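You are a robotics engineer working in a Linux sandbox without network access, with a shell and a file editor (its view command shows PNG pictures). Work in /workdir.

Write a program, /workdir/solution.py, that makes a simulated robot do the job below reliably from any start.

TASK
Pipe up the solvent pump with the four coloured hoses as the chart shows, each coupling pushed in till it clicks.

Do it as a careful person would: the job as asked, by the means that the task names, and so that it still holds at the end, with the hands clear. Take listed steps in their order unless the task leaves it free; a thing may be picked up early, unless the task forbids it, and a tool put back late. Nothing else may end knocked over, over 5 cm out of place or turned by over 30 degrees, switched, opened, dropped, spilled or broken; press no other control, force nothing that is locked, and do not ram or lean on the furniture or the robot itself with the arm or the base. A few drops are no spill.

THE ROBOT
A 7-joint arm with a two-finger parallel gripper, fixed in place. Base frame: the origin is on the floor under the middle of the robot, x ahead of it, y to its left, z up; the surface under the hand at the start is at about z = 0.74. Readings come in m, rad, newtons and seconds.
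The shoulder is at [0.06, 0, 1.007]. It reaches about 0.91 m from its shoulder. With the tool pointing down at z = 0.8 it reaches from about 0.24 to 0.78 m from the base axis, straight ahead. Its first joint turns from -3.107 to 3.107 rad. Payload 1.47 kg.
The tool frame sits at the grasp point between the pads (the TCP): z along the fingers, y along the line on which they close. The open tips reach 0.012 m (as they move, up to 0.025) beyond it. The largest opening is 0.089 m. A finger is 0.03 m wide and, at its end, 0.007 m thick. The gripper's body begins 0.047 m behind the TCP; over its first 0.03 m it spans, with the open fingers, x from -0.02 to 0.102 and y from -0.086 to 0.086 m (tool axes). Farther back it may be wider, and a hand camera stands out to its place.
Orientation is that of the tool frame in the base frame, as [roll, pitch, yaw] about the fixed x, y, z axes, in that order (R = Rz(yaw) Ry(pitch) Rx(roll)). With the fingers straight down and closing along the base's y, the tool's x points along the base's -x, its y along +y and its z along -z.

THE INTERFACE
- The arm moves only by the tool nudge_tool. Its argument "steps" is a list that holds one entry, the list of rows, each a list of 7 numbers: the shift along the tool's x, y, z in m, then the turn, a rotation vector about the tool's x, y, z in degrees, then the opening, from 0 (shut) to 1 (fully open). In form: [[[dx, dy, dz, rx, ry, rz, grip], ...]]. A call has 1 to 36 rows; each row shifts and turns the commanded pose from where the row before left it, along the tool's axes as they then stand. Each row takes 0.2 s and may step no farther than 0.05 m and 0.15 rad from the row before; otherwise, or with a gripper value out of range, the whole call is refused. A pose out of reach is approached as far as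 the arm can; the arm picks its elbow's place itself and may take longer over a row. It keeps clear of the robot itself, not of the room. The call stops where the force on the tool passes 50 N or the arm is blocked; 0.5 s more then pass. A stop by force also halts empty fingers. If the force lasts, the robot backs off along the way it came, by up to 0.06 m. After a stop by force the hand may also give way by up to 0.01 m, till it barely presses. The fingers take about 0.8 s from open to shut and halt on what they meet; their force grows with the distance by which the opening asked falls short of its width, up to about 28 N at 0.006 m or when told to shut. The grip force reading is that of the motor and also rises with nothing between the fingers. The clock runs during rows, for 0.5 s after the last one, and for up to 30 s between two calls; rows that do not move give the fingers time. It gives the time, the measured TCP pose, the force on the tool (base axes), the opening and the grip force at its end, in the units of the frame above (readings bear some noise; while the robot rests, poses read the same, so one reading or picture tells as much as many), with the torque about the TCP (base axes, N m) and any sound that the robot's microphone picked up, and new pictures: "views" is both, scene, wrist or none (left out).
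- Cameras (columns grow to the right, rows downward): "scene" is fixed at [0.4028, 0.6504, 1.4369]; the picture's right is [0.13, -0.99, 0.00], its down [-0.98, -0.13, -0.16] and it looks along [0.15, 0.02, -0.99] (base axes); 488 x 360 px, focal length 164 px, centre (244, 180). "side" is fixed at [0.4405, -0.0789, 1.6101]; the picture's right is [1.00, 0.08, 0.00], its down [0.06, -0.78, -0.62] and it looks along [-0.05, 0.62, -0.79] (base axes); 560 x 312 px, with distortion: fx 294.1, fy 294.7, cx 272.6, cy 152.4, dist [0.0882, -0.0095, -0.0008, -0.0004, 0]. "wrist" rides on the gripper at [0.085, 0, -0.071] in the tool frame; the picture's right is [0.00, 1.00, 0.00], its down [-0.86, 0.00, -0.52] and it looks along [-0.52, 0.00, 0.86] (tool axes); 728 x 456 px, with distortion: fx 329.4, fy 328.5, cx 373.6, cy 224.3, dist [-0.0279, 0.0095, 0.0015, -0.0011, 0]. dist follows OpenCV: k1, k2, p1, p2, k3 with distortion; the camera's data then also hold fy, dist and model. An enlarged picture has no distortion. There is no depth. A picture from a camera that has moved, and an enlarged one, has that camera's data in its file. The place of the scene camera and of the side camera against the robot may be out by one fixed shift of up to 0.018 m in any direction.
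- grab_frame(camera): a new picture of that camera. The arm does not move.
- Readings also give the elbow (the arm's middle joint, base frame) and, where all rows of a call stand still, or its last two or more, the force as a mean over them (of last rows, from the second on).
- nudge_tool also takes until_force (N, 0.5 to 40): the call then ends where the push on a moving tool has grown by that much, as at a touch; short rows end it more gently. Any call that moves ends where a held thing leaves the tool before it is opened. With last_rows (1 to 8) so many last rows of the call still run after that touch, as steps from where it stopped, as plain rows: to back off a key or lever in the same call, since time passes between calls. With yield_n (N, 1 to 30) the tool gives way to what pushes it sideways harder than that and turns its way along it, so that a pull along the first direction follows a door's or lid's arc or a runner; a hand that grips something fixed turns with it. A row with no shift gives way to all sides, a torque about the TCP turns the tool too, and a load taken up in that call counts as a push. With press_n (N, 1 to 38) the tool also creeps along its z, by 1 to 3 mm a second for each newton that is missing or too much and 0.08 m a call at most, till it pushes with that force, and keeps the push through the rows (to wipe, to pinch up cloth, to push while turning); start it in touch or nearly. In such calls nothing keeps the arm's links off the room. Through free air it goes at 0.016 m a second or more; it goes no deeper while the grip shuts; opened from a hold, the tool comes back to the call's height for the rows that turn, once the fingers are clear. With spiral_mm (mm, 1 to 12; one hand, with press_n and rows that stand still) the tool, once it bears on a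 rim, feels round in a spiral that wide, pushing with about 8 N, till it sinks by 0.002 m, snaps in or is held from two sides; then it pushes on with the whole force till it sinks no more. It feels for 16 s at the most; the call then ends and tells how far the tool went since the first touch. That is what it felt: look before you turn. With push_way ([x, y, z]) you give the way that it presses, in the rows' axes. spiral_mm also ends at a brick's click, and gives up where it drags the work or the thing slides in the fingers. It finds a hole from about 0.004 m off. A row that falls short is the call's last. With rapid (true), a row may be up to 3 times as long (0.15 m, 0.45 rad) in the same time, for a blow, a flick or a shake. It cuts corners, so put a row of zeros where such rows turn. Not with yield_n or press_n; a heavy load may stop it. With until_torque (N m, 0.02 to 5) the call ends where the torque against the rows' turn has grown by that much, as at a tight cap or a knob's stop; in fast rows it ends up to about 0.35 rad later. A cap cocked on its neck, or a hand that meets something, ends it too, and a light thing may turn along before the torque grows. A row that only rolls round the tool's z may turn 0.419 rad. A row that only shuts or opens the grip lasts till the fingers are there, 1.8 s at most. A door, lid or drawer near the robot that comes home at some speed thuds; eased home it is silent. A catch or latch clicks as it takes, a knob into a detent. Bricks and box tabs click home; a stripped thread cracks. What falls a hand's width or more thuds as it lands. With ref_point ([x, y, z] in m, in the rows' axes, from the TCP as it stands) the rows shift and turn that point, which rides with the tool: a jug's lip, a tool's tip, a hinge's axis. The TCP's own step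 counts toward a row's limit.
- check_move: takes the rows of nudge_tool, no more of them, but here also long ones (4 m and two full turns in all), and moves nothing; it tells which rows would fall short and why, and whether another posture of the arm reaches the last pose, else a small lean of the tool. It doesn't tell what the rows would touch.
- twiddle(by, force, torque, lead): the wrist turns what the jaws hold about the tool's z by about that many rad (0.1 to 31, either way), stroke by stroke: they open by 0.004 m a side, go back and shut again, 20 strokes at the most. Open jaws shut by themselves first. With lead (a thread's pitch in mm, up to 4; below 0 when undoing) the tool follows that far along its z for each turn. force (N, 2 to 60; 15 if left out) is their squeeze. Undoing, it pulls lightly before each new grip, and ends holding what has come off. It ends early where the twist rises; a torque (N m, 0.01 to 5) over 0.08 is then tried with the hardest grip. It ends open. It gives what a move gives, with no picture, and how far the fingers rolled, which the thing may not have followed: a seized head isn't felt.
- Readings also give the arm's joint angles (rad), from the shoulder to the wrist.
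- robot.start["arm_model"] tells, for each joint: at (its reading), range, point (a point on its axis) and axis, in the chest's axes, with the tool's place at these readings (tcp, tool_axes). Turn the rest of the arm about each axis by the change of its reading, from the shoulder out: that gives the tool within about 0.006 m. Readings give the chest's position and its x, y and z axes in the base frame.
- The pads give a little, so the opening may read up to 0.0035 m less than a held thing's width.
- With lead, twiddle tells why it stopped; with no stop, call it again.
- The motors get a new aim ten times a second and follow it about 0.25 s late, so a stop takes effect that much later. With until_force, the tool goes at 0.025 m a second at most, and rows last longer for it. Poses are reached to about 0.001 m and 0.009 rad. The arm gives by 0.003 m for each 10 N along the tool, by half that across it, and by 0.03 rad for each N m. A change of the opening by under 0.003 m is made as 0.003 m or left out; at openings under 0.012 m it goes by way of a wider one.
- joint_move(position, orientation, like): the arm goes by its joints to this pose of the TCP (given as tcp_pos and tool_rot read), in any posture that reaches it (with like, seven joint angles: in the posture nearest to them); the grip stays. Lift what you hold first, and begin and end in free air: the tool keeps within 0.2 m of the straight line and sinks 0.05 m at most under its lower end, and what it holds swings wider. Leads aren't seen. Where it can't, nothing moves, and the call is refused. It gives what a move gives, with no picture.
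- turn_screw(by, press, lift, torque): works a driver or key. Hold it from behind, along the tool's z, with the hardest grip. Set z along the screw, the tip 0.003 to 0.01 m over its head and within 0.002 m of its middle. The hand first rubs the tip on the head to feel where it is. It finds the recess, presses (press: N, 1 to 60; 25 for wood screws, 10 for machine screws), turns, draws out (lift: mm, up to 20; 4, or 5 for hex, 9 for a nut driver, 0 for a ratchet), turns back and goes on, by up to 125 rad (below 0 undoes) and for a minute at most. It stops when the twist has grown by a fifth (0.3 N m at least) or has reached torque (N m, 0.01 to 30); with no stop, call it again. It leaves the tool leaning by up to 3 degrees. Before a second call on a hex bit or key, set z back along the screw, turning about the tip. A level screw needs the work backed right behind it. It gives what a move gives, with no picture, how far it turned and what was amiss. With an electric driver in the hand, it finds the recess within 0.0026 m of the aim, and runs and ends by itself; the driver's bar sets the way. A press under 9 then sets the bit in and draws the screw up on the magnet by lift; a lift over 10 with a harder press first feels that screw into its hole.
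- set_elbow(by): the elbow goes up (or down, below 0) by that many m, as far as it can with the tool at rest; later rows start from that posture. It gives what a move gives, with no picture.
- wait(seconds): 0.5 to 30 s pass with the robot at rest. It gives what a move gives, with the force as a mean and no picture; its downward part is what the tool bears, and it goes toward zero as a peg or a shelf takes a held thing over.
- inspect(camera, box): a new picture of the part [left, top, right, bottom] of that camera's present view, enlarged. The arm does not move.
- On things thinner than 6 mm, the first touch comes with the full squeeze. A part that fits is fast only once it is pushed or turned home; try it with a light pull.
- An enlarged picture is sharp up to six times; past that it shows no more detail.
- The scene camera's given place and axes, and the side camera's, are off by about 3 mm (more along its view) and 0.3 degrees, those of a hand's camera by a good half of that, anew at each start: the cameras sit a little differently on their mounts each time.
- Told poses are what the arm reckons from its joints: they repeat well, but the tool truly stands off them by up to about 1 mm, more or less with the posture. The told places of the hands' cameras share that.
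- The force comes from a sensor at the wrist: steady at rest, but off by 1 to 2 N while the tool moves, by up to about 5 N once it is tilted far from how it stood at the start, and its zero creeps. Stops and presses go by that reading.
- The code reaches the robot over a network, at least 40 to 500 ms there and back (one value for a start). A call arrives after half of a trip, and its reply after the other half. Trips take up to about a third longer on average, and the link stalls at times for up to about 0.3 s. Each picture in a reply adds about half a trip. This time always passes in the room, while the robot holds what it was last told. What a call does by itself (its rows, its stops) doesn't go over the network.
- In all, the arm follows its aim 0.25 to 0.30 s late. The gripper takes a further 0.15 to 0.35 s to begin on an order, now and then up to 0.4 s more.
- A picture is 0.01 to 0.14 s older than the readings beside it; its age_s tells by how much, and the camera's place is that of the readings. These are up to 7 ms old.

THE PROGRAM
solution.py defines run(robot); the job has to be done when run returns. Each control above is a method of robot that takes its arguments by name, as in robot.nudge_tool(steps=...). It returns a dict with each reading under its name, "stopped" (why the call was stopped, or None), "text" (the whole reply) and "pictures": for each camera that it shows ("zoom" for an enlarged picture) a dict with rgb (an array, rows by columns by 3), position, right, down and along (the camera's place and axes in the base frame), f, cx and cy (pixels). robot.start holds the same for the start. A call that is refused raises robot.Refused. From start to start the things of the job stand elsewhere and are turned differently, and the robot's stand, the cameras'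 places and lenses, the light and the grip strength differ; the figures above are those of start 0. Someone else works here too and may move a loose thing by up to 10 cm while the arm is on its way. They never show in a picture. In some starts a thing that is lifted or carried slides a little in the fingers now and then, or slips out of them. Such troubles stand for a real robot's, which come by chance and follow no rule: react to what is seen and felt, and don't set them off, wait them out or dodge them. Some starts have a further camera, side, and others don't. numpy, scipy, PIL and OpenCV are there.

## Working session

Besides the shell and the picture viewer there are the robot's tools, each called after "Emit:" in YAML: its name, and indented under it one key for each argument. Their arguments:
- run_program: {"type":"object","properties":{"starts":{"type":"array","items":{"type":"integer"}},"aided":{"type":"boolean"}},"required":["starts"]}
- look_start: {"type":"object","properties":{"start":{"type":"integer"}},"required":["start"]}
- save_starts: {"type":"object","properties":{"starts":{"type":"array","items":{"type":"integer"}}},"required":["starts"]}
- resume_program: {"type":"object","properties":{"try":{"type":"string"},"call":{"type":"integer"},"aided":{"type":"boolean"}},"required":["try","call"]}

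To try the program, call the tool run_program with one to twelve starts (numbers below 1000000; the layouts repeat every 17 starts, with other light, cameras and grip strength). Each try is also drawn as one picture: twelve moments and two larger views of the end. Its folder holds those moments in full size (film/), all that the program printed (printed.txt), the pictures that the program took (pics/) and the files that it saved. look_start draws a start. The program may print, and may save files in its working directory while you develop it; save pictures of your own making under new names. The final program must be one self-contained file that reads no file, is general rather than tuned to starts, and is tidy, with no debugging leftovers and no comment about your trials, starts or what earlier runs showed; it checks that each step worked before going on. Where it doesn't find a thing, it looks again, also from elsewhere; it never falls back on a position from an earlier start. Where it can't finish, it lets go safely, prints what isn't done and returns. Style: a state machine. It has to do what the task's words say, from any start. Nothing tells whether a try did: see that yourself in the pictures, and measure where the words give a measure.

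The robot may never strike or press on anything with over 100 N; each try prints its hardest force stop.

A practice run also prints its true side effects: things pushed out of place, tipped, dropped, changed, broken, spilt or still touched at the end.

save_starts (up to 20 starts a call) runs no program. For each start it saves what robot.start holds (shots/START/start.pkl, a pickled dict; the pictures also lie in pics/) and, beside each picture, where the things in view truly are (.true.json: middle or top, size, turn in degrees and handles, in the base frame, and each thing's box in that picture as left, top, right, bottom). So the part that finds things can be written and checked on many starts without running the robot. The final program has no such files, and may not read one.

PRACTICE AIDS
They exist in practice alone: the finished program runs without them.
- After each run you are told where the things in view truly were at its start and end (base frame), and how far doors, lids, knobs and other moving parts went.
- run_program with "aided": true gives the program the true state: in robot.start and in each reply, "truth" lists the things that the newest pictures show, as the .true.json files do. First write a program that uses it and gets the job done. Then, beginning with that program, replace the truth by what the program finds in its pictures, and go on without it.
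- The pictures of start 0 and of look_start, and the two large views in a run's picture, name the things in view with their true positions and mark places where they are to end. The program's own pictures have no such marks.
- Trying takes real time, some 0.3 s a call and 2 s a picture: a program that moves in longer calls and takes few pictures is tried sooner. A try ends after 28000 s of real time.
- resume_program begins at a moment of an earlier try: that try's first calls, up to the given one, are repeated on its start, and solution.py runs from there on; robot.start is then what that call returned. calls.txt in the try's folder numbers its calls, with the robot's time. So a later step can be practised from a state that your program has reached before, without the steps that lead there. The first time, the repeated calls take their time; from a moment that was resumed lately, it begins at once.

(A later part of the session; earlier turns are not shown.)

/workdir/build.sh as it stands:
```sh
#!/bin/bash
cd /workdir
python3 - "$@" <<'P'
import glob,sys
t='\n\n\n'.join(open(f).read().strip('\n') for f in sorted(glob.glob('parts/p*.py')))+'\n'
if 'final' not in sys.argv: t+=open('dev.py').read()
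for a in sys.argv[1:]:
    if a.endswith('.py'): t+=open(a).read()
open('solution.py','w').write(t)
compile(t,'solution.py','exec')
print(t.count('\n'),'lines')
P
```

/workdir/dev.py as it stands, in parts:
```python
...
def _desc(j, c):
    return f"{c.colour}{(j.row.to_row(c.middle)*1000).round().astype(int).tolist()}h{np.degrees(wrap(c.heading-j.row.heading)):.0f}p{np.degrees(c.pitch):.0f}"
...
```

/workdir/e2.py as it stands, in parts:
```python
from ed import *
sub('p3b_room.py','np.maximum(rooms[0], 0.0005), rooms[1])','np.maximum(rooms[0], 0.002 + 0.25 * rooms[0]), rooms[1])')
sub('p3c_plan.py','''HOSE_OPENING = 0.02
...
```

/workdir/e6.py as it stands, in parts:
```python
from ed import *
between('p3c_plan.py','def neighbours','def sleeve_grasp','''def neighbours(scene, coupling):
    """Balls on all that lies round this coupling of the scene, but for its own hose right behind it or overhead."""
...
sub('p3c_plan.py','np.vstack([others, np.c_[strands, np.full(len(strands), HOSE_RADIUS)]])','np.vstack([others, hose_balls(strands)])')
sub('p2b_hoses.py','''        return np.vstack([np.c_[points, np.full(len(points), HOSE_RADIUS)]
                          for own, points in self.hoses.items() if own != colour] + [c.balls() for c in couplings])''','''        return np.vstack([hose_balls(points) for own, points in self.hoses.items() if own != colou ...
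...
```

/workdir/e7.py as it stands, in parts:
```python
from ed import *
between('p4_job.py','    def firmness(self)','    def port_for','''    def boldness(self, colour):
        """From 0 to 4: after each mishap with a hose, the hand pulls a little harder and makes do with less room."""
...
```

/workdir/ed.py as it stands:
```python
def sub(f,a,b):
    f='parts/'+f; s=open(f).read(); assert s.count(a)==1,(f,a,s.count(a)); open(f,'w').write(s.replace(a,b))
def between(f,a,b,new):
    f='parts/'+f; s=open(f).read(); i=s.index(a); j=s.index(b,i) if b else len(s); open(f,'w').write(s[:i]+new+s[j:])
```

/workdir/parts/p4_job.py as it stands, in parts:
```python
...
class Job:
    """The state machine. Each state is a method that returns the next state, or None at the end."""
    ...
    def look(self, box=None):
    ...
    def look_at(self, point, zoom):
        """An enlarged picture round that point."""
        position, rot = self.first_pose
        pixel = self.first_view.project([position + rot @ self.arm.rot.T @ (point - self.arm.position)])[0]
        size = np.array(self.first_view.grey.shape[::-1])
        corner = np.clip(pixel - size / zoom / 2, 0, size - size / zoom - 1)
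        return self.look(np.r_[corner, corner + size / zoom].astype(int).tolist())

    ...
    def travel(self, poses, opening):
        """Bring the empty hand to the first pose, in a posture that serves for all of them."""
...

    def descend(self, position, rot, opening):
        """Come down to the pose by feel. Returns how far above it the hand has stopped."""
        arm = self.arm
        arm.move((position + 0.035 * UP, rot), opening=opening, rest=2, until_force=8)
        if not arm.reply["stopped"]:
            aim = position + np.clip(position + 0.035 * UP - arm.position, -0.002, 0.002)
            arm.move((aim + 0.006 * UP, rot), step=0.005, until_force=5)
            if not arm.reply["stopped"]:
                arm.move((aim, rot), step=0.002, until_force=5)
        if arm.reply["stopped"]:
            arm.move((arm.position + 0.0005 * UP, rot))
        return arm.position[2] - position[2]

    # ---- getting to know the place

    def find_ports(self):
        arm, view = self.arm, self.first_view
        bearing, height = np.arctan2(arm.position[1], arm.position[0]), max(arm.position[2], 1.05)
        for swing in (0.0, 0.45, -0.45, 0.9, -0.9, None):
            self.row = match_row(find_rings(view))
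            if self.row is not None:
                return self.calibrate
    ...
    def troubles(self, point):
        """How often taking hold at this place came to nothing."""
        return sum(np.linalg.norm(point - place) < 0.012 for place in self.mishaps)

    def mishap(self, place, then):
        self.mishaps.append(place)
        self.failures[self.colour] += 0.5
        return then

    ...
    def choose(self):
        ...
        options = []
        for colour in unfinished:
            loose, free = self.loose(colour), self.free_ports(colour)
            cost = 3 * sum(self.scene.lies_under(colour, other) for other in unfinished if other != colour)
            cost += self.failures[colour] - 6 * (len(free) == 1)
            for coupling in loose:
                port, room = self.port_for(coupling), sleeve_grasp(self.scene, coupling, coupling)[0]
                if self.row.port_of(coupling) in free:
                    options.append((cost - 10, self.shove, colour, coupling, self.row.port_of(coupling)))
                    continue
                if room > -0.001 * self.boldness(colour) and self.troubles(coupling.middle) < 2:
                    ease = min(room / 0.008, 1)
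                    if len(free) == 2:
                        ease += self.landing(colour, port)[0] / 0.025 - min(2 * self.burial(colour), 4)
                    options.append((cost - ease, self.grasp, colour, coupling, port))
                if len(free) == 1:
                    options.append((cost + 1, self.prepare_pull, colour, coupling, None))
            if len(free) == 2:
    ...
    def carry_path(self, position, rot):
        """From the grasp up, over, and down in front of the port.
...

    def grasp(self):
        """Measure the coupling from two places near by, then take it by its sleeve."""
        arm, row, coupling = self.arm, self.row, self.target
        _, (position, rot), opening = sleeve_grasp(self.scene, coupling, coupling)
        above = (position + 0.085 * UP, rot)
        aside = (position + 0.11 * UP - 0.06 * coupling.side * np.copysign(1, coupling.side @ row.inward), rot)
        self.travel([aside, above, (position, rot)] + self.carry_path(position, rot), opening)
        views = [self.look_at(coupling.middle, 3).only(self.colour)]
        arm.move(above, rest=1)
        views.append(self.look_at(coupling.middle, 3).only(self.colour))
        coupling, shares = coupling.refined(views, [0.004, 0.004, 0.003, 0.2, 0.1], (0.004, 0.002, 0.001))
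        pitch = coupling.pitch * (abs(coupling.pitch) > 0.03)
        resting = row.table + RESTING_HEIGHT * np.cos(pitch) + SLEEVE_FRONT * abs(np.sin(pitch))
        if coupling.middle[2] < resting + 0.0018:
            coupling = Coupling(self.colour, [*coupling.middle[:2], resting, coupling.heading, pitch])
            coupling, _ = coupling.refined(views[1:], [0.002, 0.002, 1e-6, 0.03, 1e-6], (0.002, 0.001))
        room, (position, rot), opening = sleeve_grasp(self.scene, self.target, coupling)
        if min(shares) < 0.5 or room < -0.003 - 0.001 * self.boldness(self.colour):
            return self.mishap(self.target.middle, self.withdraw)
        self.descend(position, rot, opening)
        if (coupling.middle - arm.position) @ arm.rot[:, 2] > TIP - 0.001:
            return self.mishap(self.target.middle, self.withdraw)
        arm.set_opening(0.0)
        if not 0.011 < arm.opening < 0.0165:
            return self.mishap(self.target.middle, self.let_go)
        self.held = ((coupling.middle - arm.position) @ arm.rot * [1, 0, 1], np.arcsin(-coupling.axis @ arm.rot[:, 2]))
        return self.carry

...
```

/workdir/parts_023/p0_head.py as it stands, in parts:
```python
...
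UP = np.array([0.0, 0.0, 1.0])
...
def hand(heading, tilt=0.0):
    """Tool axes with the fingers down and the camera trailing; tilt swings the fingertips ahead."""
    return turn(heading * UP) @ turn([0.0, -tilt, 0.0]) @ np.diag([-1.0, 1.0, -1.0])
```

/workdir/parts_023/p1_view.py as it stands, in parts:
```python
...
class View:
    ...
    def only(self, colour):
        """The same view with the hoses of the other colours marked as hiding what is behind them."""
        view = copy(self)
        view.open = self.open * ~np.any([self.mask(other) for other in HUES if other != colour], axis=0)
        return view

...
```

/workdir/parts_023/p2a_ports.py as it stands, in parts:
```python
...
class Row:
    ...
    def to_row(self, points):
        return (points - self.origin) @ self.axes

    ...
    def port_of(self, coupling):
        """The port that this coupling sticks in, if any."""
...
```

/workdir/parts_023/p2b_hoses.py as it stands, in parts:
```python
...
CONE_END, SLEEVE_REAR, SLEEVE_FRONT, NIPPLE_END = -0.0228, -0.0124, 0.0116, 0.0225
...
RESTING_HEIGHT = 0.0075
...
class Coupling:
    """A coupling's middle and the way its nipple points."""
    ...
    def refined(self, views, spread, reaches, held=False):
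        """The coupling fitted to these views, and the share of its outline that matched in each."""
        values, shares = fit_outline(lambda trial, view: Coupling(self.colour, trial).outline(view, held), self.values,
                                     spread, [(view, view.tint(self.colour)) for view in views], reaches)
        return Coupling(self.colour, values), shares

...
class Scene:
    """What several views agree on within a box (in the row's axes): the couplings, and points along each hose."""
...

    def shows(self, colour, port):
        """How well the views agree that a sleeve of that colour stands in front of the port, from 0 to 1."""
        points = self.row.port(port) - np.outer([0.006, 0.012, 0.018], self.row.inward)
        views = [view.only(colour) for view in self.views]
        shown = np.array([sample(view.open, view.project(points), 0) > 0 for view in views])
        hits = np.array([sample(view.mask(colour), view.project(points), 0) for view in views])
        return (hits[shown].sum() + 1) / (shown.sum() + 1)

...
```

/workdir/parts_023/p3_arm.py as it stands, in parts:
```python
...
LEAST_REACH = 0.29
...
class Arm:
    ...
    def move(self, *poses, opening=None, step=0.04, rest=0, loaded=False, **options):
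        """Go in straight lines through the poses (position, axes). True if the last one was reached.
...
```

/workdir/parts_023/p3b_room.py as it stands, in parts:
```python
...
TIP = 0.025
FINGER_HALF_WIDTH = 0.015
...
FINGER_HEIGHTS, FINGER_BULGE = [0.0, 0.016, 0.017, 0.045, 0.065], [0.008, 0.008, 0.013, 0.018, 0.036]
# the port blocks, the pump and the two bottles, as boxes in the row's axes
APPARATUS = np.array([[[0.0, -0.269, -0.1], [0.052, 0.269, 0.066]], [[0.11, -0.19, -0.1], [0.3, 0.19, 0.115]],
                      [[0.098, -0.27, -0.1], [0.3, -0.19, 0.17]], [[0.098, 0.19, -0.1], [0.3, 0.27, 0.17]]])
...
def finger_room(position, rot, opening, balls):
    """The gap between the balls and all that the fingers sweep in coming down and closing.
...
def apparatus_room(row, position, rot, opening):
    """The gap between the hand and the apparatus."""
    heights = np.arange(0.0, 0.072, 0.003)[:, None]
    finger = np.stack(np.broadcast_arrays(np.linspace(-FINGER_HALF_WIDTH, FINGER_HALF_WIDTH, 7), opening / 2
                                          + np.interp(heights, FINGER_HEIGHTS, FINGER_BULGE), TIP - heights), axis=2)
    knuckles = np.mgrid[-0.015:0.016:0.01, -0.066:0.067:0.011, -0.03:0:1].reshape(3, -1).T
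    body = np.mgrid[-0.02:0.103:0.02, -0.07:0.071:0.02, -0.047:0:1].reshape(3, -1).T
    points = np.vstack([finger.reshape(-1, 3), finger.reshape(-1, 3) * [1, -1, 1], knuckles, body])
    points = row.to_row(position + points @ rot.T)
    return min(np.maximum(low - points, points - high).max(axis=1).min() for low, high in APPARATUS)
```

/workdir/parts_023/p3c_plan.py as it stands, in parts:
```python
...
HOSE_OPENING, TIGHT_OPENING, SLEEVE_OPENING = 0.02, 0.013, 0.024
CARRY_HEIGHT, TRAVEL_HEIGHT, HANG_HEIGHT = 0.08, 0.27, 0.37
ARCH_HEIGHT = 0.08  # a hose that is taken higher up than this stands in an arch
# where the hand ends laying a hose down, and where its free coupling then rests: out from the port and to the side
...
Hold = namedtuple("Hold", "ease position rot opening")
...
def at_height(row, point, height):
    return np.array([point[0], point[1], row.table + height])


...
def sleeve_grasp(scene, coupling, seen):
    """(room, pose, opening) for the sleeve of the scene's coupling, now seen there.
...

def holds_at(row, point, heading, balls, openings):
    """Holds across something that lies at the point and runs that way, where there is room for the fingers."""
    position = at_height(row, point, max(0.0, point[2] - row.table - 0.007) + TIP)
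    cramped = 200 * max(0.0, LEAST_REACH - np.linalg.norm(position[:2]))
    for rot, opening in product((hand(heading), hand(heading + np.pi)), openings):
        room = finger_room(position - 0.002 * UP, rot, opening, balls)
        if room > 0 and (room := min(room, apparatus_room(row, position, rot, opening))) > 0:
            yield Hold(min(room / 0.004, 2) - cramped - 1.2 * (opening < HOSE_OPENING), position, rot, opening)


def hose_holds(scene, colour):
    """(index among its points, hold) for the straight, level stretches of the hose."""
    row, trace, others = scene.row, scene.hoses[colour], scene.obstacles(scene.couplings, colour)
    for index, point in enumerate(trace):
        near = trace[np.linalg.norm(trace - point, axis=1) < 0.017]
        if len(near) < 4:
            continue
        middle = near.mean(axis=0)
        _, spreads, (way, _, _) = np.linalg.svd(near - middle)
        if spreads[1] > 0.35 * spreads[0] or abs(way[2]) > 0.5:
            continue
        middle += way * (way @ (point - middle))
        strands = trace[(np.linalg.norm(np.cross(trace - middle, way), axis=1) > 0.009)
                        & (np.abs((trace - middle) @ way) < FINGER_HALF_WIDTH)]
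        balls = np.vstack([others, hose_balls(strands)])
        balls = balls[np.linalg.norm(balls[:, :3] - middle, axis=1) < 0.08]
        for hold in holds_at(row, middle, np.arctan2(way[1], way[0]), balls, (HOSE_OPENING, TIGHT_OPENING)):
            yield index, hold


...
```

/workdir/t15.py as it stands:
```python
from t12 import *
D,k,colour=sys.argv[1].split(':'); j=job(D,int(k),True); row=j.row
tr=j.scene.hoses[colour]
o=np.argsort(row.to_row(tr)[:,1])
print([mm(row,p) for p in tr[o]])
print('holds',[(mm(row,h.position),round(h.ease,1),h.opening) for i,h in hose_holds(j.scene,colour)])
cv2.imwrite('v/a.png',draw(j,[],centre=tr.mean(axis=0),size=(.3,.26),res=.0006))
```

View /workdir/v/a.png

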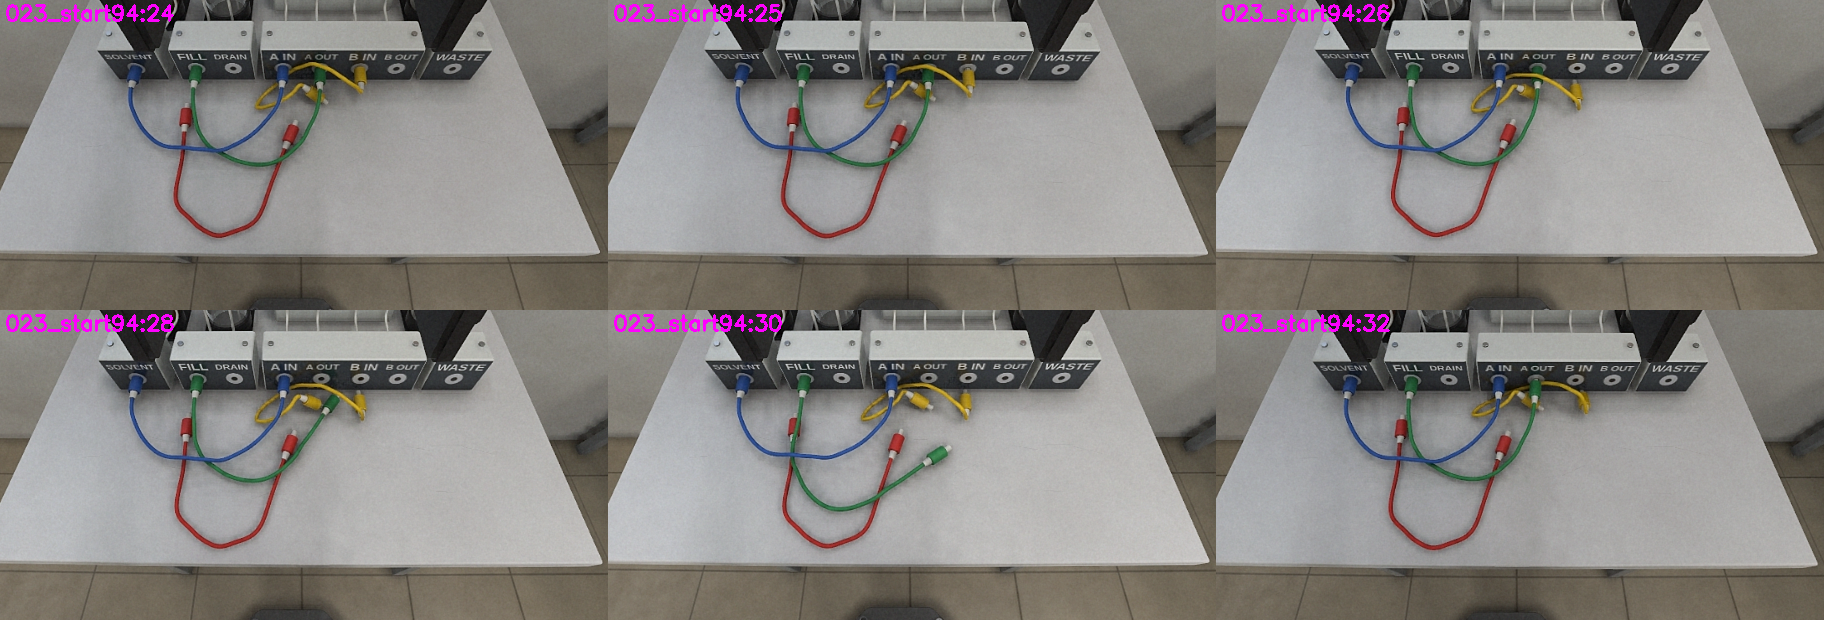

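```bash
cd /workdir && cat dev.py | head -150; cat ed.py
```

```text
# ======================= development shim (not part of the final program)
import pickle, time as _time
np.set_printoptions(suppress=True, linewidth=220, precision=4)
_TRUTH = {}
class _Spy:
    def __init__(self, robot):
        self._r = robot; self.start = robot.start; self.Refused = robot.Refused; self.n = 0
    def __getattr__(self, name):
        f = getattr(self._r, name)
        def g(**k):
            r = f(**k); self.n += 1
            if 'tcp_pos' in r: print(self.n, name, r['time'], r['tcp_pos'], r['tool_rot'], r['wrist_force'], r['opening'], r['joint angles'], r.get('stopped') or '', k if name == 'joint_move' else '', file=moves, flush=True)
            if r.get('truth') and r.get('pictures'): _TRUTH['t'] = r['truth']
            if r.get('stopped'): print('      call', self.n, name, 'stopped:', r['stopped'][:60], r.get('wrist_force'), file=log)
            if r.get('heard') and r['heard'] != 'snap': print('      call', self.n, 'heard', r['heard'], file=log)
            return r
        return g
def _cmp(c):
    T = [t for t in _TRUTH.get('t', []) if t['name'] == c.colour + ' coupling']
    if not T: return ''
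    t = min(T, key=lambda t: np.linalg.norm(c.middle - t['centre']))
    return f"err {((c.middle-t['centre'])*1000).round(1)} h {np.degrees(wrap(c.heading-np.radians(t['yaw']+90))):.1f} p {np.degrees(c.pitch):.1f} tilt {t['tilt']}"
def _desc(j, c):
    return f"{c.colour}{(j.row.to_row(c.middle)*1000).round().astype(int).tolist()}h{np.degrees(wrap(c.heading-j.row.heading)):.0f}p{np.degrees(c.pitch):.0f}"
def _draw(sc, res=0.0015):
    W, H = int(.86/res), int(.47/res); im = np.full((H, W, 3), 235, np.uint8)
    px = lambda P: (lambda L: np.c_[(0.43-L[:, 1])/res, (0.14-L[:, 0])/res].astype(int))(sc.row.to_row(np.reshape(P, (-1, 3))))
    col = {'red': (0, 0, 220), 'green': (0, 150, 0), 'blue': (220, 60, 0), 'yellow': (0, 180, 220)}
    cv2.line(im, (int(.17/res), int(.14/res)), (int(.69/res), int(.14/res)), (0, 0, 0), 1)
    for k in range(8): cv2.circle(im, tuple(px(sc.row.port(k))[0].tolist()), 3, (0, 0, 0), -1)
    for c, P in sc.hoses.items():
        for q, p in zip(px(P), P): cv2.circle(im, tuple(q.tolist()), 1 + int(p[2]-sc.row.table > .008), col[c], -1)
    for c in sc.couplings:
        a, b, d = [tuple(q.tolist()) for q in px(c.at(np.array([-.008, .008, .0225])))]
        cv2.line(im, a, b, col[c.colour], int(.013/res)); cv2.line(im, a, d, (0, 0, 0), 1)
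    return im
_FITS = []; _MOVES = []
_ref = Coupling.refined
def _refined(self, *a, **k):
    r = _ref(self, *a, **k); _FITS.append(r); return r
Coupling.refined = _refined
_take = Arm.take
def _took(self, reply):
    _take(self, reply); _MOVES.append((self.position, self.force))
Arm.take = _took
def _save(j, n):
    d = {k: v for k, v in vars(j).items() if k in ('offset', 'white', 'chart', 'lookouts', 'plugged', 'rounds', 'failures', 'mishaps', 'colour', 'port', 'held', 'socket', 'lowest', 'attempts')}
    d['row'] = j.row.values; d['target'] = j.target and (j.target.colour, j.target.values)
    _SAVED[n] = pickle.loads(pickle.dumps(d)); pickle.dump(_SAVED, open('states.pkl', 'wb'))
_SAVED = {}
def run(robot):
    global log, moves
    log = open('log.txt', 'w'); moves = open('moves.txt', 'w')
    spy = _Spy(robot)
    if 'DEV_START' in globals():
        s0 = pickle.load(open(f'/workdir/shots/{DEV_START % 17}/start.pkl', 'rb')); spy.start = {**s0, **{k: v for k, v in robot.start.items() if k != 'pictures'}}
    j = Job(spy); state = j.find_ports; t0 = _time.time()
    if 'DEV_START' in globals():
        j.first_view = View(robot.grab_frame(camera='wrist')['pictures']['wrist'])
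    if 'DEV_BEGIN' in globals(): state = DEV_BEGIN(j)
    while state is not None:
        name = state.__name__; n0 = spy.n; _FITS.clear(); _MOVES.clear()
        state = state(); a = j.arm; nxt = state and state.__name__
        s = f"[{spy.n} t{a.reply['time']:.0f} r{_time.time()-t0:.0f}] {name}: "
        try:
            _save(j, spy.n)
            if name in ('find_ports', 'calibrate'): s += f"{j.row.values} off {(j.offset*1000).round(1)}"
            if name == 'study_chart': s += str(j.chart)
            if name == 'survey':
                s += f"#{j.rounds} " + ' '.join(_desc(j, c) for k in HUES for c in j.loose(k)) + f" | in {sorted(j.plugged)}"
                s += ' gaps ' + str([round(j.scene.gap_at(p) * 1000, 1) for p in sorted(j.plugged)]) + ' shows ' + str([round(float(j.scene.shows(c, p)), 1) for p in sorted(j.plugged) for c in j.chart if p in j.chart[c]])
                cv2.imwrite(f'scene{j.rounds:02d}.png', _draw(j.scene))
                pickle.dump((j.row.values, j.offset, j.white, j.plugged, spy.n), open(f'scene{j.rounds:02d}.pkl', 'wb'))
            if name == 'choose' and nxt != 'finish': s += ' '.join(f"{o[2][0]}{'' if o[4] is None else o[4]}{o[1].__name__.split('_')[-1][:2]}:{o[0]:.1f}" for o in j.options)
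            if name == 'next_option': s += f"{nxt} {j.colour} {j.target and _desc(j, j.target)} {j.port}"
            if name == 'grasp': s += f"{_cmp(_FITS[-1][0])} sh {np.round(_FITS[0][1], 2)} open {a.opening} z {(a.position[2]-j.row.table)*1000:.1f} held {j.held and ((j.held[0]*1000).round(1), round(float(j.held[1]), 2))} -> {nxt}"
            if name == 'carry': s += f"open {a.opening} F {a.force} -> {nxt}"
            if name == 'align': s += f"{_cmp(j.in_hand(*j.held))} sh {[round(float(f[1][0]), 2) for f in _FITS]} held {(j.held[0]*1000).round(1)} -> {nxt}"
            if name in ('push', 'shove'):
                k = 0 if name == 'push' else max(0, len(_MOVES) - 14)
                P = np.array([m[0] for m in _MOVES[k:]]); F = np.array([m[1] for m in _MOVES[k:]]); P = (P - P[0]) @ j.row.axes * 1000; F = -(F - F[0]) @ j.row.axes
                s += f"{'snap' if a.sounds['snap'] else ''} " + ' '.join(f"{p[0]-3:.1f}/{f[0]:.0f}({f[1]:.0f},{f[2]:.0f})" for p, f in zip(P[1:], F[1:])) + f" off {P[-2,1:].round(1)} -> {nxt}"
            if name == 'take_hose': s += f"from {j.plan[0].opening} open {a.opening} z {(a.position[2] - j.row.table) * 1000:.1f} path {[(j.row.to_row(p) * 1000).round().astype(int).tolist() for p, _ in [j.plan[0][1:3]] + j.plan[1]]} -> {nxt}"
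        except Exception as e: s += ' DEV ' + repr(e)
        if name not in ('let_go', 'withdraw', 'prepare_pull') and not (name == 'carry' and nxt == 'align'): print(s, file=log, flush=True)
def _restore(j, D, n):
    S = pickle.load(open(f'/workdir/runs/{D}/states.pkl', 'rb')); d = dict(S[max(k for k in S if k <= n)])
    j.row = Row(*d.pop('row')); t = d.pop('target'); j.target = t and Coupling(*t); vars(j).update(d)
def sub(f,a,b):
    f='parts/'+f; s=open(f).read(); assert s.count(a)==1,(f,a,s.count(a)); open(f,'w').write(s.replace(a,b))
def between(f,a,b,new):
    f='parts/'+f; s=open(f).read(); i=s.index(a); j=s.index(b,i) if b else len(s); open(f,'w').write(s[:i]+new+s[j:])
```

```bash
cd /workdir && python3 - <<'E'
from ed import *
sub('p3b_room.py','-0.066:0.067:0.011','-0.06:0.061:0.01')
sub('p3b_room.py','''# the port blocks, the pump and the two bottles, as boxes in the row's axes
APPARATUS = np.array([[[0.0, -0.269, -0.1], [0.052, 0.269, 0.066]], [[0.11, -0.19, -0.1], [0.3, 0.19, 0.115]],''',
'''BLOCK_HEIGHT = 0.066
# the port blocks, the pump and the two bottles, as boxes in the row's axes
APPARATUS = np.array([[[0.0, -0.269, -0.1], [0.052, 0.269, BLOCK_HEIGHT]], [[0.11, -0.19, -0.1], [0.3, 0.19, 0.115]],''')
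sub('p3c_plan.py','ARCH_HEIGHT = 0.08 ','ARCH_HEIGHT = 0.095 ')
between('p3c_plan.py','def holds_at(','def hose_holds(','''def holds_at(row, point, heading, balls, openings):
    """Holds across something that lies at the point and runs that way, where there is room for the fingers."""
    inward, _, height = row.to_row(point)
    floor = BLOCK_HEIGHT + 0.0005 if inward > -FINGER_HALF_WIDTH and height > BLOCK_HEIGHT - 0.002 else 0.0
    position = at_height(row, point, max(floor, height - 0.007) + TIP)
    cramped = 200 * max(0.0, LEAST_REACH - np.linalg.norm(position[:2]))
    for opening, flip in product(openings, (0.0, np.pi)):
        for skew in (0.0, 0.2, -0.2) if opening == HOSE_OPENING else (0.0,):
            rot = hand(heading + flip + skew)
            room = finger_room(position - 0.002 * UP, rot, opening, balls)
            if room > 0 and (room := min(room, apparatus_room(row, position, rot, opening))) > 0:
                ease = min(room / 0.004, 2) - cramped - 1.2 * (opening < HOSE_OPENING) - 2 * abs(skew)
                yield Hold(ease, position, rot, opening)


''')
sub('p2b_hoses.py','''    def shows(self, colour, port):''','''    def height_near(self, point):
        """How high above the table the hoses reach round that point."""
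        points = np.vstack(list(self.hoses.values()))
        return np.max(points[np.linalg.norm(points[:, :2] - point[:2], axis=1) < 0.1, 2] - self.row.table, initial=0.0)

    def shows(self, colour, port):''')
between('p4_job.py','    def descend(self','    # ---- getting to know','''    def descend(self, position, rot, opening, force=5):
        """Come down to the pose by feel. Returns how far above it the hand has stopped."""
        arm = self.arm
        arm.move((position + 0.035 * UP, rot), opening=opening, rest=2, until_force=8)
        if not arm.reply["stopped"]:
            aim = position + np.clip(position + 0.035 * UP - arm.position, -0.002, 0.002)
            arm.move((aim + 0.006 * UP, rot), step=0.005, until_force=force)
            if not arm.reply["stopped"]:
                arm.move((aim, rot), step=0.002, until_force=5)
        if arm.reply["stopped"]:
            arm.move((arm.position + 0.0005 * UP, rot))
        return arm.position[2] - position[2]

''')
between('p4_job.py','    def grasp(self):','        if (coupling.middle - arm.position) @ arm.rot[:, 2] > TIP','''    def settled(self, coupling, view):
        """A coupling that rests on the table is measured best by the nearest view alone."""
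        pitch = coupling.pitch * (abs(coupling.pitch) > 0.03)
        resting = self.row.table + RESTING_HEIGHT * np.cos(pitch) + SLEEVE_FRONT * abs(np.sin(pitch))
        if coupling.middle[2] > resting + 0.0018:
            return coupling
        coupling = Coupling(self.colour, [*coupling.middle[:2], resting, coupling.heading, pitch])
        return coupling.refined([view], [0.002, 0.002, 1e-6, 0.03, 1e-6], (0.002, 0.001))[0]

    def follow(self, coupling):
        """Under an arch the hand presses on the hose, which shifts the coupling: come down in stages, looking."""
        for height in (0.06, 0.035, 0.035):
            _, (position, rot), opening = sleeve_grasp(self.scene, self.target, coupling)
            self.arm.move((position + height * UP, rot), opening=opening, rest=2, until_force=8)
            view, middle = self.look(), self.row.to_row(coupling.middle)
            scene = Scene(self.row, [view, view], middle - [0.05, 0.05, 0.0], middle + [0.05, 0.05, 0.001])
            found = [(np.linalg.norm(other.middle - coupling.middle), self.settled(other, view.only(self.colour)))
                     for other in scene.couplings if other.colour == self.colour]
            coupling = min(found, key=lambda item: item[0], default=(0, coupling))[1]
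        return coupling

    def grasp(self):
        """Measure the coupling from two places near by, then take it by its sleeve."""
        arm, coupling, boldness = self.arm, self.target, self.boldness(self.colour)
        _, (position, rot), opening = sleeve_grasp(self.scene, coupling, coupling)
        overhead = self.scene.height_near(coupling.middle)
        above = position + max(0.085, overhead + 0.015) * UP
        aside = above + 0.025 * UP - 0.06 * coupling.side * np.copysign(1, coupling.side @ self.row.inward)
        self.travel([(aside, rot), (above, rot), (position, rot)] + self.carry_path(position, rot), opening)
        views = [self.look_at(coupling.middle, 3).only(self.colour)]
        arm.move((above, rot), rest=1)
        views.append(self.look_at(coupling.middle, 3).only(self.colour))
        coupling, shares = coupling.refined(views, [0.004, 0.004, 0.003, 0.2, 0.1], (0.004, 0.002, 0.001))
        if min(shares) < 0.5:
            return self.mishap(self.target.middle, self.withdraw)
        coupling, arched = self.settled(coupling, views[1]), overhead > BLOCK_HEIGHT
        if arched:
            coupling = self.follow(coupling)
        room, (position, rot), opening = sleeve_grasp(self.scene, self.target, coupling)
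        if room < -0.003 - 0.001 * boldness:
            return self.mishap(self.target.middle, self.withdraw)
        self.descend(position, rot, opening, 10 if arched else 5 + boldness)
''')
sub('p4_job.py','''                    options.append((cost - 10, self.shove, colour, coupling, self.row.port_of(coupling)))
''','''                    options.append((cost - 10 + 6 * self.troubles(coupling.middle), self.shove, colour, coupling,
                                    self.row.port_of(coupling)))
''')
E
cat >> dev.py <<'E'
_follow = Job.follow
def _followed(self, c):
    print('      follow from', _desc(self, c), file=log)
    n = len(_FITS); _set = self.settled; seen = []
    self.settled = lambda a, v: (seen.append(_set(a, v)), seen[-1])[1]
    r = _follow(self, c); del self.settled
    print('      follow saw', [_desc(self, s) for s in seen], '->', _desc(self, r), file=log, flush=True)
    return r
Job.follow = _followed
E
python3 t15.py 023_start61:1:green | tail -1; python3 t14.py 023_start61:1:green;  grep -n "#11\b\|#10\b\|#7\b" runs/023_start94/log.txt | cut -c1-60; grep -n "^39[0-9] " runs/023_start94/moves.txt | cut -c1-100;  grep -n "^25[0-9] " runs/023_start94/moves.txt | cut -c1-100
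```

```text
holds [([-50, 208, 25], np.float64(0.2), 0.02), ([-50, 208, 25], np.float64(0.2), 0.02), ([-18, 303, 25], np.float64(0.3), 0.02), ([-18, 303, 25], np.float64(0.3), 0.02), ([-35, 196, 25], np.float64(0.7), 0.02), ([-35, 196, 25], np.float64(0.7), 0.02), ([-40, 198, 25], np.float64(-0.3), 0.02), ([-40, 198, 25], np.float64(-0.3), 0.02), ([-39, 293, 25], np.float64(-0.0), 0.02), ([-39, 293, 25], np.float64(-0.0), 0.02), ([-61, 246, 25], np.float64(0.1), 0.02), ([-61, 246, 25], np.float64(0.1), 0.02), ([-61, 246, 25], np.float64(-1.1), 0.013), ([-61, 246, 25], np.float64(-1.1), 0.013), ([-60, 255, 25], np.float64(-0.4), 0.02), ([-60, 255, 25], np.float64(-0.4), 0.02), ([-28, 299, 25], np.float64(0.2), 0.02), ([-28, 299, 25], np.float64(0.2), 0.02), ([-48, 285, 25], np.float64(-0.3), 0.02), ([-48, 285, 25], np.float64(-0.3), 0.02), ([-48, 206, 25], np.float64(-0.3), 0.02), ([-48, 206, 25], np.float64(-0.3), 0.02), ([-42, 200, 25], np.float64(-0.2), 0.02), ([-42, 200, 25], np.float64(-0.2), 0.02), ([-36, 295, 25], np.float64(0.0), 0.02), ([-36, 295, 25], np.float64(0.0), 0.02), ([-33, 195, 25], np.float64(0.2), 0.02), ([-33, 195, 25], np.float64(0.2), 0.02)]
023_start61:1:green take_hose None (np.float64(0.09), 0.02, [[-61, 246, 25], [-110, 236, 75], [-110, 236, 330], [-90, -150, 330], [-90, -150, 200], [-140, -150, 170], [-200, -150, 110], [-220, -150, 60], [-225, -150, 29]])
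36:[263 t620 r839] survey: #7 red[-81, 19, 9]h-13p4 red[-61,
51:[370 t863 r1164] survey: #10 red[-61, 132, 8]h-12p3 red[-
56:[405 t942 r1244] survey: #11 red[-94, -3, 8]h-26p0 yellow
319:390 nudge_tool 920.2 [0.3696, 0.1087, 1.0085] [3.14, -0.422, -3.14] [-0.1, -0.2, -0.8] 0.0888 [0
320:391 joint_move 921.6 [0.3346, 0.049, 1.0084] [-3.119, -0.232, -3.134] [0.1, -0.1, -0.4] 0.0888 [
321:392 joint_move 923.0 [0.2994, -0.0104, 1.0088] [3.138, -0.002, -3.14] [0.2, -0.4, -0.2] 0.0888 [
322:393 nudge_tool 924.3 [0.2995, -0.0101, 1.0697] [-3.138, 0.004, 3.136] [0.3, -0.4, -0.2] 0.0888 [
323:395 nudge_tool 925.9 [0.2997, -0.0104, 1.0094] [-3.138, 0.002, 3.136] [0.8, -0.2, -0.1] 0.0888 [
324:396 joint_move 928.8 [0.3231, -0.0504, 1.0093] [3.115, 0.269, 0.977] [0.5, -0.3, -0.3] 0.0888 [-
325:397 joint_move 931.7 [0.3459, -0.0907, 1.0092] [2.761, -0.044, -1.113] [0.0, -0.5, -0.9] 0.0888 
326:398 joint_move 934.6 [0.3699, -0.1304, 1.0088] [3.142, -0.423, 3.138] [0.0, -0.1, -0.7] 0.0888 [
327:399 nudge_tool 935.9 [0.4284, -0.1308, 0.9795] [-3.142, -0.419, 3.14] [-0.2, 0.0, -0.6] 0.0888 [
201:250 nudge_tool 598.7 [0.3696, -0.1057, 1.0085] [3.14, -0.066, -3.138] [0.4, 0.2, 0.1] 0.0604 [0.
202:251 joint_move 601.5 [0.3461, -0.1574, 1.0085] [-3.121, 0.077, 1.047] [0.4, 0.1, 0.1] 0.0604 [0.
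203:252 joint_move 604.4 [0.3228, -0.2091, 1.0087] [3.072, -0.005, -1.057] [0.5, 0.1, -0.1] 0.0604 [
204:253 joint_move 607.2 [0.2993, -0.2608, 1.009] [-3.14, -0.003, 3.142] [0.6, 0.2, 0.1] 0.0604 [-0.
205:254 nudge_tool 608.4 [0.2988, -0.26, 1.0391] [3.14, 0.007, -3.14] [0.3, 0.2, 0.0] 0.0883 [-0.81,
206:256 nudge_tool 610.6 [0.4293, -0.1299, 0.9794] [-3.14, -0.419, 3.135] [0.3, 0.3, -0.4] 0.0883 [-
207:258 nudge_tool 615.0 [0.2989, -0.0093, 1.0692] [3.14, 0.009, 3.14] [0.4, 0.2, 0.2] 0.0883 [1.838
```

```bash
cd /workdir && ./build.sh
```

```text
1574 lines
```

Emit:
run_program:
  starts: [111,128,145,162,179,196,112,129]

```text
start 111: the program ran to its end; ended at 3379 s after 1361 calls; force stops 0; side effects: none; picture: runs/024_start111/film.png
truly, at the start (base frame, m): green hose middle [0.372, 0.08, 0.745]; green coupling middle [0.418, 0.174, 0.748], turned -55.0 degrees; green coupling middle [0.476, 0.088, 0.747], turned -56.0 degrees; red hose middle [0.319, 0.074, 0.743]; red coupling middle [0.414, 0.117, 0.747], turned -97.0 degrees; red coupling middle [0.404, 0.014, 0.747], turned -95.0 degrees; blue hose middle [0.356, -0.072, 0.743]; blue coupling middle [0.454, -0.035, 0.747], turned -99.0 degrees; blue coupling middle [0.438, -0.137, 0.747], turned -98.0 degrees; yellow hose middle [0.568, -0.178, 0.805]; yellow coupling middle [0.597, -0.144, 0.75], turned -95.0 degrees; spares carton middle [0.725, -0.41, 0.975], turned -93.0 degrees; stock jar middle [0.725, -0.41, 1.242], turned -99.0 degrees; spares carton middle [0.725, -0.482, 0.975], turned -90.0 degrees; stock jar middle [0.725, -0.482, 1.242], turned -90.0 degrees
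truly, at the end (base frame, m): green hose middle [0.404, 0.043, 0.757]; green coupling middle [0.487, 0.127, 0.77], turned -88.0 degrees; green coupling middle [0.487, -0.047, 0.769], turned -91.0 degrees; red hose middle [0.398, -0.195, 0.755]; red coupling middle [0.488, -0.155, 0.77], turned -90.0 degrees; red coupling middle [0.488, -0.235, 0.77], turned -90.0 degrees; blue hose middle [0.409, 0.11, 0.761]; blue coupling middle [0.488, 0.214, 0.77], turned -88.0 degrees; blue coupling middle [0.486, 0.006, 0.769], turned -92.0 degrees; yellow hose middle [0.391, -0.006, 0.76]; yellow coupling middle [0.369, -0.076, 0.748], turned -136.0 degrees; yellow coupling middle [0.488, 0.076, 0.77], turned 90.0 degrees
Not connected: B IN

start 128: the program ran to its end; ended at 2260 s after 1023 calls; force stops 0; side effects: none; picture: runs/024_start128/film.png
truly, at the start (base frame, m): green hose middle [0.372, 0.08, 0.745]; green coupling middle [0.418, 0.174, 0.748], turned -55.0 degrees; green coupling middle [0.476, 0.088, 0.747], turned -56.0 degrees; red hose middle [0.319, 0.074, 0.743]; red coupling middle [0.414, 0.117, 0.747], turned -97.0 degrees; red coupling middle [0.404, 0.014, 0.747], turned -95.0 degrees; blue hose middle [0.356, -0.072, 0.743]; blue coupling middle [0.454, -0.035, 0.747], turned -99.0 degrees; blue coupling middle [0.438, -0.137, 0.747], turned -98.0 degrees; yellow hose middle [0.568, -0.178, 0.805]; yellow coupling middle [0.597, -0.144, 0.75], turned -95.0 degrees; yellow coupling middle [0.578, -0.256, 0.748], turned -94.0 degrees
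truly, at the end (base frame, m): green hose middle [0.404, 0.039, 0.757]; green coupling middle [0.488, 0.127, 0.77], turned -88.0 degrees; green coupling middle [0.487, -0.047, 0.77], turned -90.0 degrees; red hose middle [0.399, -0.197, 0.754]; red coupling middle [0.488, -0.155, 0.77], turned -90.0 degrees; red coupling middle [0.488, -0.235, 0.77], turned -90.0 degrees; blue hose middle [0.411, 0.111, 0.762]; blue coupling middle [0.488, 0.215, 0.77], turned -89.0 degrees; blue coupling middle [0.488, 0.005, 0.77], turned -90.0 degrees; yellow hose middle [0.467, -0.04, 0.77]; yellow coupling middle [0.488, -0.103, 0.77], turned 90.0 degrees; yellow coupling middle [0.488, 0.076, 0.77], turned 90.0 degrees
All four hoses are connected.

start 145: the program ran to its end; ended at 1745 s after 827 calls; force stops 0; side effects: none; picture: runs/024_start145/film.png
truly, at the start (base frame, m): green hose middle [0.372, 0.08, 0.745]; green coupling middle [0.418, 0.174, 0.748], turned -55.0 degrees; green coupling middle [0.476, 0.088, 0.747], turned -56.0 degrees; red hose middle [0.319, 0.074, 0.743]; red coupling middle [0.414, 0.117, 0.747], turned -97.0 degrees; red coupling middle [0.404, 0.014, 0.747], turned -95.0 degrees; blue hose middle [0.356, -0.072, 0.743]; blue coupling middle [0.454, -0.035, 0.747], turned -99.0 degrees; blue coupling middle [0.438, -0.137, 0.747], turned -98.0 degrees; yellow hose middle [0.568, -0.178, 0.805]; yellow coupling middle [0.597, -0.144, 0.75], turned -95.0 degrees; yellow coupling middle [0.578, -0.256, 0.748], turned -94.0 degrees
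truly, at the end (base frame, m): green hose middle [0.403, 0.042, 0.76]; green coupling middle [0.488, 0.128, 0.77], turned -89.0 degrees; green coupling middle [0.487, -0.046, 0.77], turned -92.0 degrees; red hose middle [0.398, -0.196, 0.755]; red coupling middle [0.488, -0.155, 0.77], turned -90.0 degrees; red coupling middle [0.488, -0.235, 0.77], turned -90.0 degrees; blue hose middle [0.411, 0.11, 0.763]; blue coupling middle [0.488, 0.215, 0.77], turned -89.0 degrees; blue coupling middle [0.488, 0.005, 0.77], turned -91.0 degrees; yellow hose middle [0.423, -0.029, 0.775]; yellow coupling middle [0.486, 0.075, 0.77], turned -88.0 degrees; yellow coupling middle [0.488, -0.103, 0.77], turned 90.0 degrees
All four hoses are connected.

start 162: the program ran to its end; ended at 1504 s after 686 calls; force stops 0; side effects: none; picture: runs/024_start162/film.png
truly, at the start (base frame, m): green hose middle [0.372, 0.08, 0.745]; green coupling middle [0.418, 0.174, 0.748], turned -55.0 degrees; green coupling middle [0.476, 0.088, 0.747], turned -56.0 degrees; red hose middle [0.319, 0.074, 0.743]; red coupling middle [0.414, 0.117, 0.747], turned -97.0 degrees; red coupling middle [0.404, 0.014, 0.747], turned -95.0 degrees; blue hose middle [0.356, -0.072, 0.743]; blue coupling middle [0.454, -0.035, 0.747], turned -99.0 degrees; blue coupling middle [0.438, -0.137, 0.747], turned -98.0 degrees; yellow hose middle [0.568, -0.178, 0.805]; yellow coupling middle [0.597, -0.144, 0.75], turned -95.0 degrees; yellow coupling middle [0.578, -0.256, 0.748], turned -94.0 degrees; spares carton middle [0.725, -0.41, 0.975], turned -93.0 degrees; spares carton middle [0.725, -0.482, 0.975], turned -90.0 degrees; stock jar middle [0.725, -0.41, 1.242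], turned -99.0 degrees
truly, at the end (base frame, m): green hose middle [0.405, 0.041, 0.757]; green coupling middle [0.488, 0.128, 0.77], turned -89.0 degrees; green coupling middle [0.488, -0.047, 0.77], turned -91.0 degrees; red hose middle [0.398, -0.196, 0.756]; red coupling middle [0.488, -0.155, 0.77], turned -90.0 degrees; red coupling middle [0.488, -0.235, 0.77], turned -90.0 degrees; blue hose middle [0.411, 0.11, 0.762]; blue coupling middle [0.488, 0.215, 0.77], turned -89.0 degrees; blue coupling middle [0.488, 0.005, 0.77], turned -91.0 degrees; yellow hose middle [0.422, -0.008, 0.782]; yellow coupling middle [0.487, 0.076, 0.77], turned -87.0 degrees; yellow coupling middle [0.488, -0.103, 0.77], turned -90.0 degrees
All four hoses are connected.

start 179: the program ran to its end; ended at 2842 s after 1382 calls; force stops 0; side effects: none; picture: runs/024_start179/film.png
truly, at the start (base frame, m): green hose middle [0.372, 0.08, 0.745]; green coupling middle [0.418, 0.174, 0.748], turned -55.0 degrees; green coupling middle [0.476, 0.088, 0.747], turned -56.0 degrees; red hose middle [0.319, 0.074, 0.743]; red coupling middle [0.414, 0.117, 0.747], turned -97.0 degrees; red coupling middle [0.404, 0.014, 0.747], turned -95.0 degrees; blue hose middle [0.356, -0.072, 0.743]; blue coupling middle [0.454, -0.035, 0.747], turned -99.0 degrees; blue coupling middle [0.438, -0.137, 0.747], turned -98.0 degrees; yellow hose middle [0.568, -0.178, 0.805]; yellow coupling middle [0.597, -0.144, 0.75], turned -95.0 degrees; yellow coupling middle [0.578, -0.256, 0.748], turned -94.0 degrees
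truly, at the end (base frame, m): green hose middle [0.404, 0.044, 0.758]; green coupling middle [0.487, 0.127, 0.77], turned -87.0 degrees; green coupling middle [0.488, -0.046, 0.77], turned -92.0 degrees; red hose middle [0.398, -0.196, 0.756]; red coupling middle [0.488, -0.155, 0.77], turned -90.0 degrees; red coupling middle [0.488, -0.235, 0.77], turned -90.0 degrees; blue hose middle [0.41, 0.11, 0.76]; blue coupling middle [0.488, 0.215, 0.77], turned -89.0 degrees; blue coupling middle [0.486, 0.006, 0.769], turned -94.0 degrees; yellow hose middle [0.434, -0.006, 0.772]; yellow coupling middle [0.446, 0.032, 0.75], turned 44.0 degrees; yellow coupling middle [0.486, -0.103, 0.77], turned -91.0 degrees
Not connected: DRAIN, A IN, B IN

start 196: the program ran to its end; ended at 1520 s after 639 calls; force stops 0; side effects: none; picture: runs/024_start196/film.png
truly, at the start (base frame, m): green hose middle [0.372, 0.08, 0.745]; green coupling middle [0.418, 0.174, 0.748], turned -55.0 degrees; green coupling middle [0.476, 0.088, 0.747], turned -56.0 degrees; red hose middle [0.319, 0.074, 0.743]; red coupling middle [0.414, 0.117, 0.747], turned -97.0 degrees; red coupling middle [0.404, 0.014, 0.747], turned -95.0 degrees; blue hose middle [0.356, -0.072, 0.743]; blue coupling middle [0.454, -0.035, 0.747], turned -99.0 degrees; blue coupling middle [0.438, -0.137, 0.747], turned -98.0 degrees; yellow hose middle [0.568, -0.178, 0.805]; yellow coupling middle [0.597, -0.144, 0.75], turned -95.0 degrees; yellow coupling middle [0.578, -0.256, 0.748], turned -94.0 degrees
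truly, at the end (base frame, m): green hose middle [0.41, 0.024, 0.756]; green coupling middle [0.488, 0.127, 0.77], turned -85.0 degrees; green coupling middle [0.487, -0.047, 0.769], turned -90.0 degrees; red hose middle [0.398, -0.196, 0.754]; red coupling middle [0.488, -0.155, 0.77], turned -90.0 degrees; red coupling middle [0.488, -0.235, 0.77], turned -90.0 degrees; blue hose middle [0.412, 0.11, 0.76]; blue coupling middle [0.488, 0.215, 0.77], turned -89.0 degrees; blue coupling middle [0.488, 0.005, 0.77], turned -90.0 degrees; yellow hose middle [0.453, -0.006, 0.767]; yellow coupling middle [0.488, 0.075, 0.769], turned -93.0 degrees; yellow coupling middle [0.488, -0.102, 0.77], turned 96.0 degrees
All four hoses are connected.

start 112: the program ran to its end; ended at 1286 s after 616 calls; force stops 0; side effects: none; picture: runs/024_start112/film.png
truly, at the start (base frame, m): green hose middle [0.587, 0.277, 0.743]; green coupling middle [0.657, 0.35, 0.747], turned -88.0 degrees; green coupling middle [0.689, 0.218, 0.747], turned -92.0 degrees; red hose middle [0.425, 0.082, 0.745]; red coupling middle [0.466, 0.169, 0.747], turned -57.0 degrees; red coupling middle [0.52, 0.113, 0.748], turned -43.0 degrees; blue hose middle [0.454, 0.091, 0.743]; blue coupling middle [0.546, 0.138, 0.747], turned -95.0 degrees; blue coupling middle [0.542, 0.026, 0.747], turned -98.0 degrees; yellow hose middle [0.47, -0.035, 0.743]; yellow coupling middle [0.577, -0.028, 0.747], turned -113.0 degrees; yellow coupling middle [0.527, -0.12, 0.747], turned -114.0 degrees
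truly, at the end (base frame, m): green hose middle [0.508, 0.088, 0.76]; green coupling middle [0.588, 0.178, 0.77], turned -90.0 degrees; green coupling middle [0.588, 0.003, 0.77], turned -90.0 degrees; red hose middle [0.498, -0.146, 0.756]; red coupling middle [0.587, -0.105, 0.77], turned -90.0 degrees; red coupling middle [0.588, -0.185, 0.77], turned -90.0 degrees; blue hose middle [0.513, 0.161, 0.756]; blue coupling middle [0.588, 0.265, 0.77], turned -89.0 degrees; blue coupling middle [0.588, 0.055, 0.77], turned -91.0 degrees; yellow hose middle [0.506, 0.037, 0.757]; yellow coupling middle [0.588, 0.126, 0.77], turned -90.0 degrees; yellow coupling middle [0.588, -0.053, 0.77], turned -90.0 degrees
All four hoses are connected.

start 129: the program ran to its end; ended at 1802 s after 759 calls; force stops 0; side effects: none; picture: runs/024_start129/film.png
truly, at the start (base frame, m): green hose middle [0.587, 0.277, 0.743]; green coupling middle [0.657, 0.35, 0.747], turned -88.0 degrees; red hose middle [0.425, 0.082, 0.745]; red coupling middle [0.466, 0.169, 0.747], turned -57.0 degrees; red coupling middle [0.52, 0.113, 0.748], turned -43.0 degrees; blue hose middle [0.454, 0.091, 0.743]; blue coupling middle [0.546, 0.138, 0.747], turned -95.0 degrees; blue coupling middle [0.542, 0.026, 0.747], turned -98.0 degrees; yellow hose middle [0.47, -0.035, 0.743]; yellow coupling middle [0.577, -0.028, 0.747], turned -113.0 degrees; yellow coupling middle [0.527, -0.12, 0.747], turned -114.0 degrees
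truly, at the end (base frame, m): green hose middle [0.509, 0.086, 0.759]; green coupling middle [0.588, 0.178, 0.77], turned -90.0 degrees; green coupling middle [0.588, 0.003, 0.77], turned -90.0 degrees; red hose middle [0.498, -0.146, 0.756]; red coupling middle [0.588, -0.105, 0.77], turned -90.0 degrees; red coupling middle [0.588, -0.185, 0.77], turned -90.0 degrees; blue hose middle [0.512, 0.161, 0.757]; blue coupling middle [0.588, 0.265, 0.77], turned -89.0 degrees; blue coupling middle [0.588, 0.055, 0.769], turned -92.0 degrees; yellow hose middle [0.505, 0.037, 0.76]; yellow coupling middle [0.588, 0.126, 0.77], turned -90.0 degrees; yellow coupling middle [0.588, -0.053, 0.77], turned -91.0 degrees
All four hoses are connected.
```

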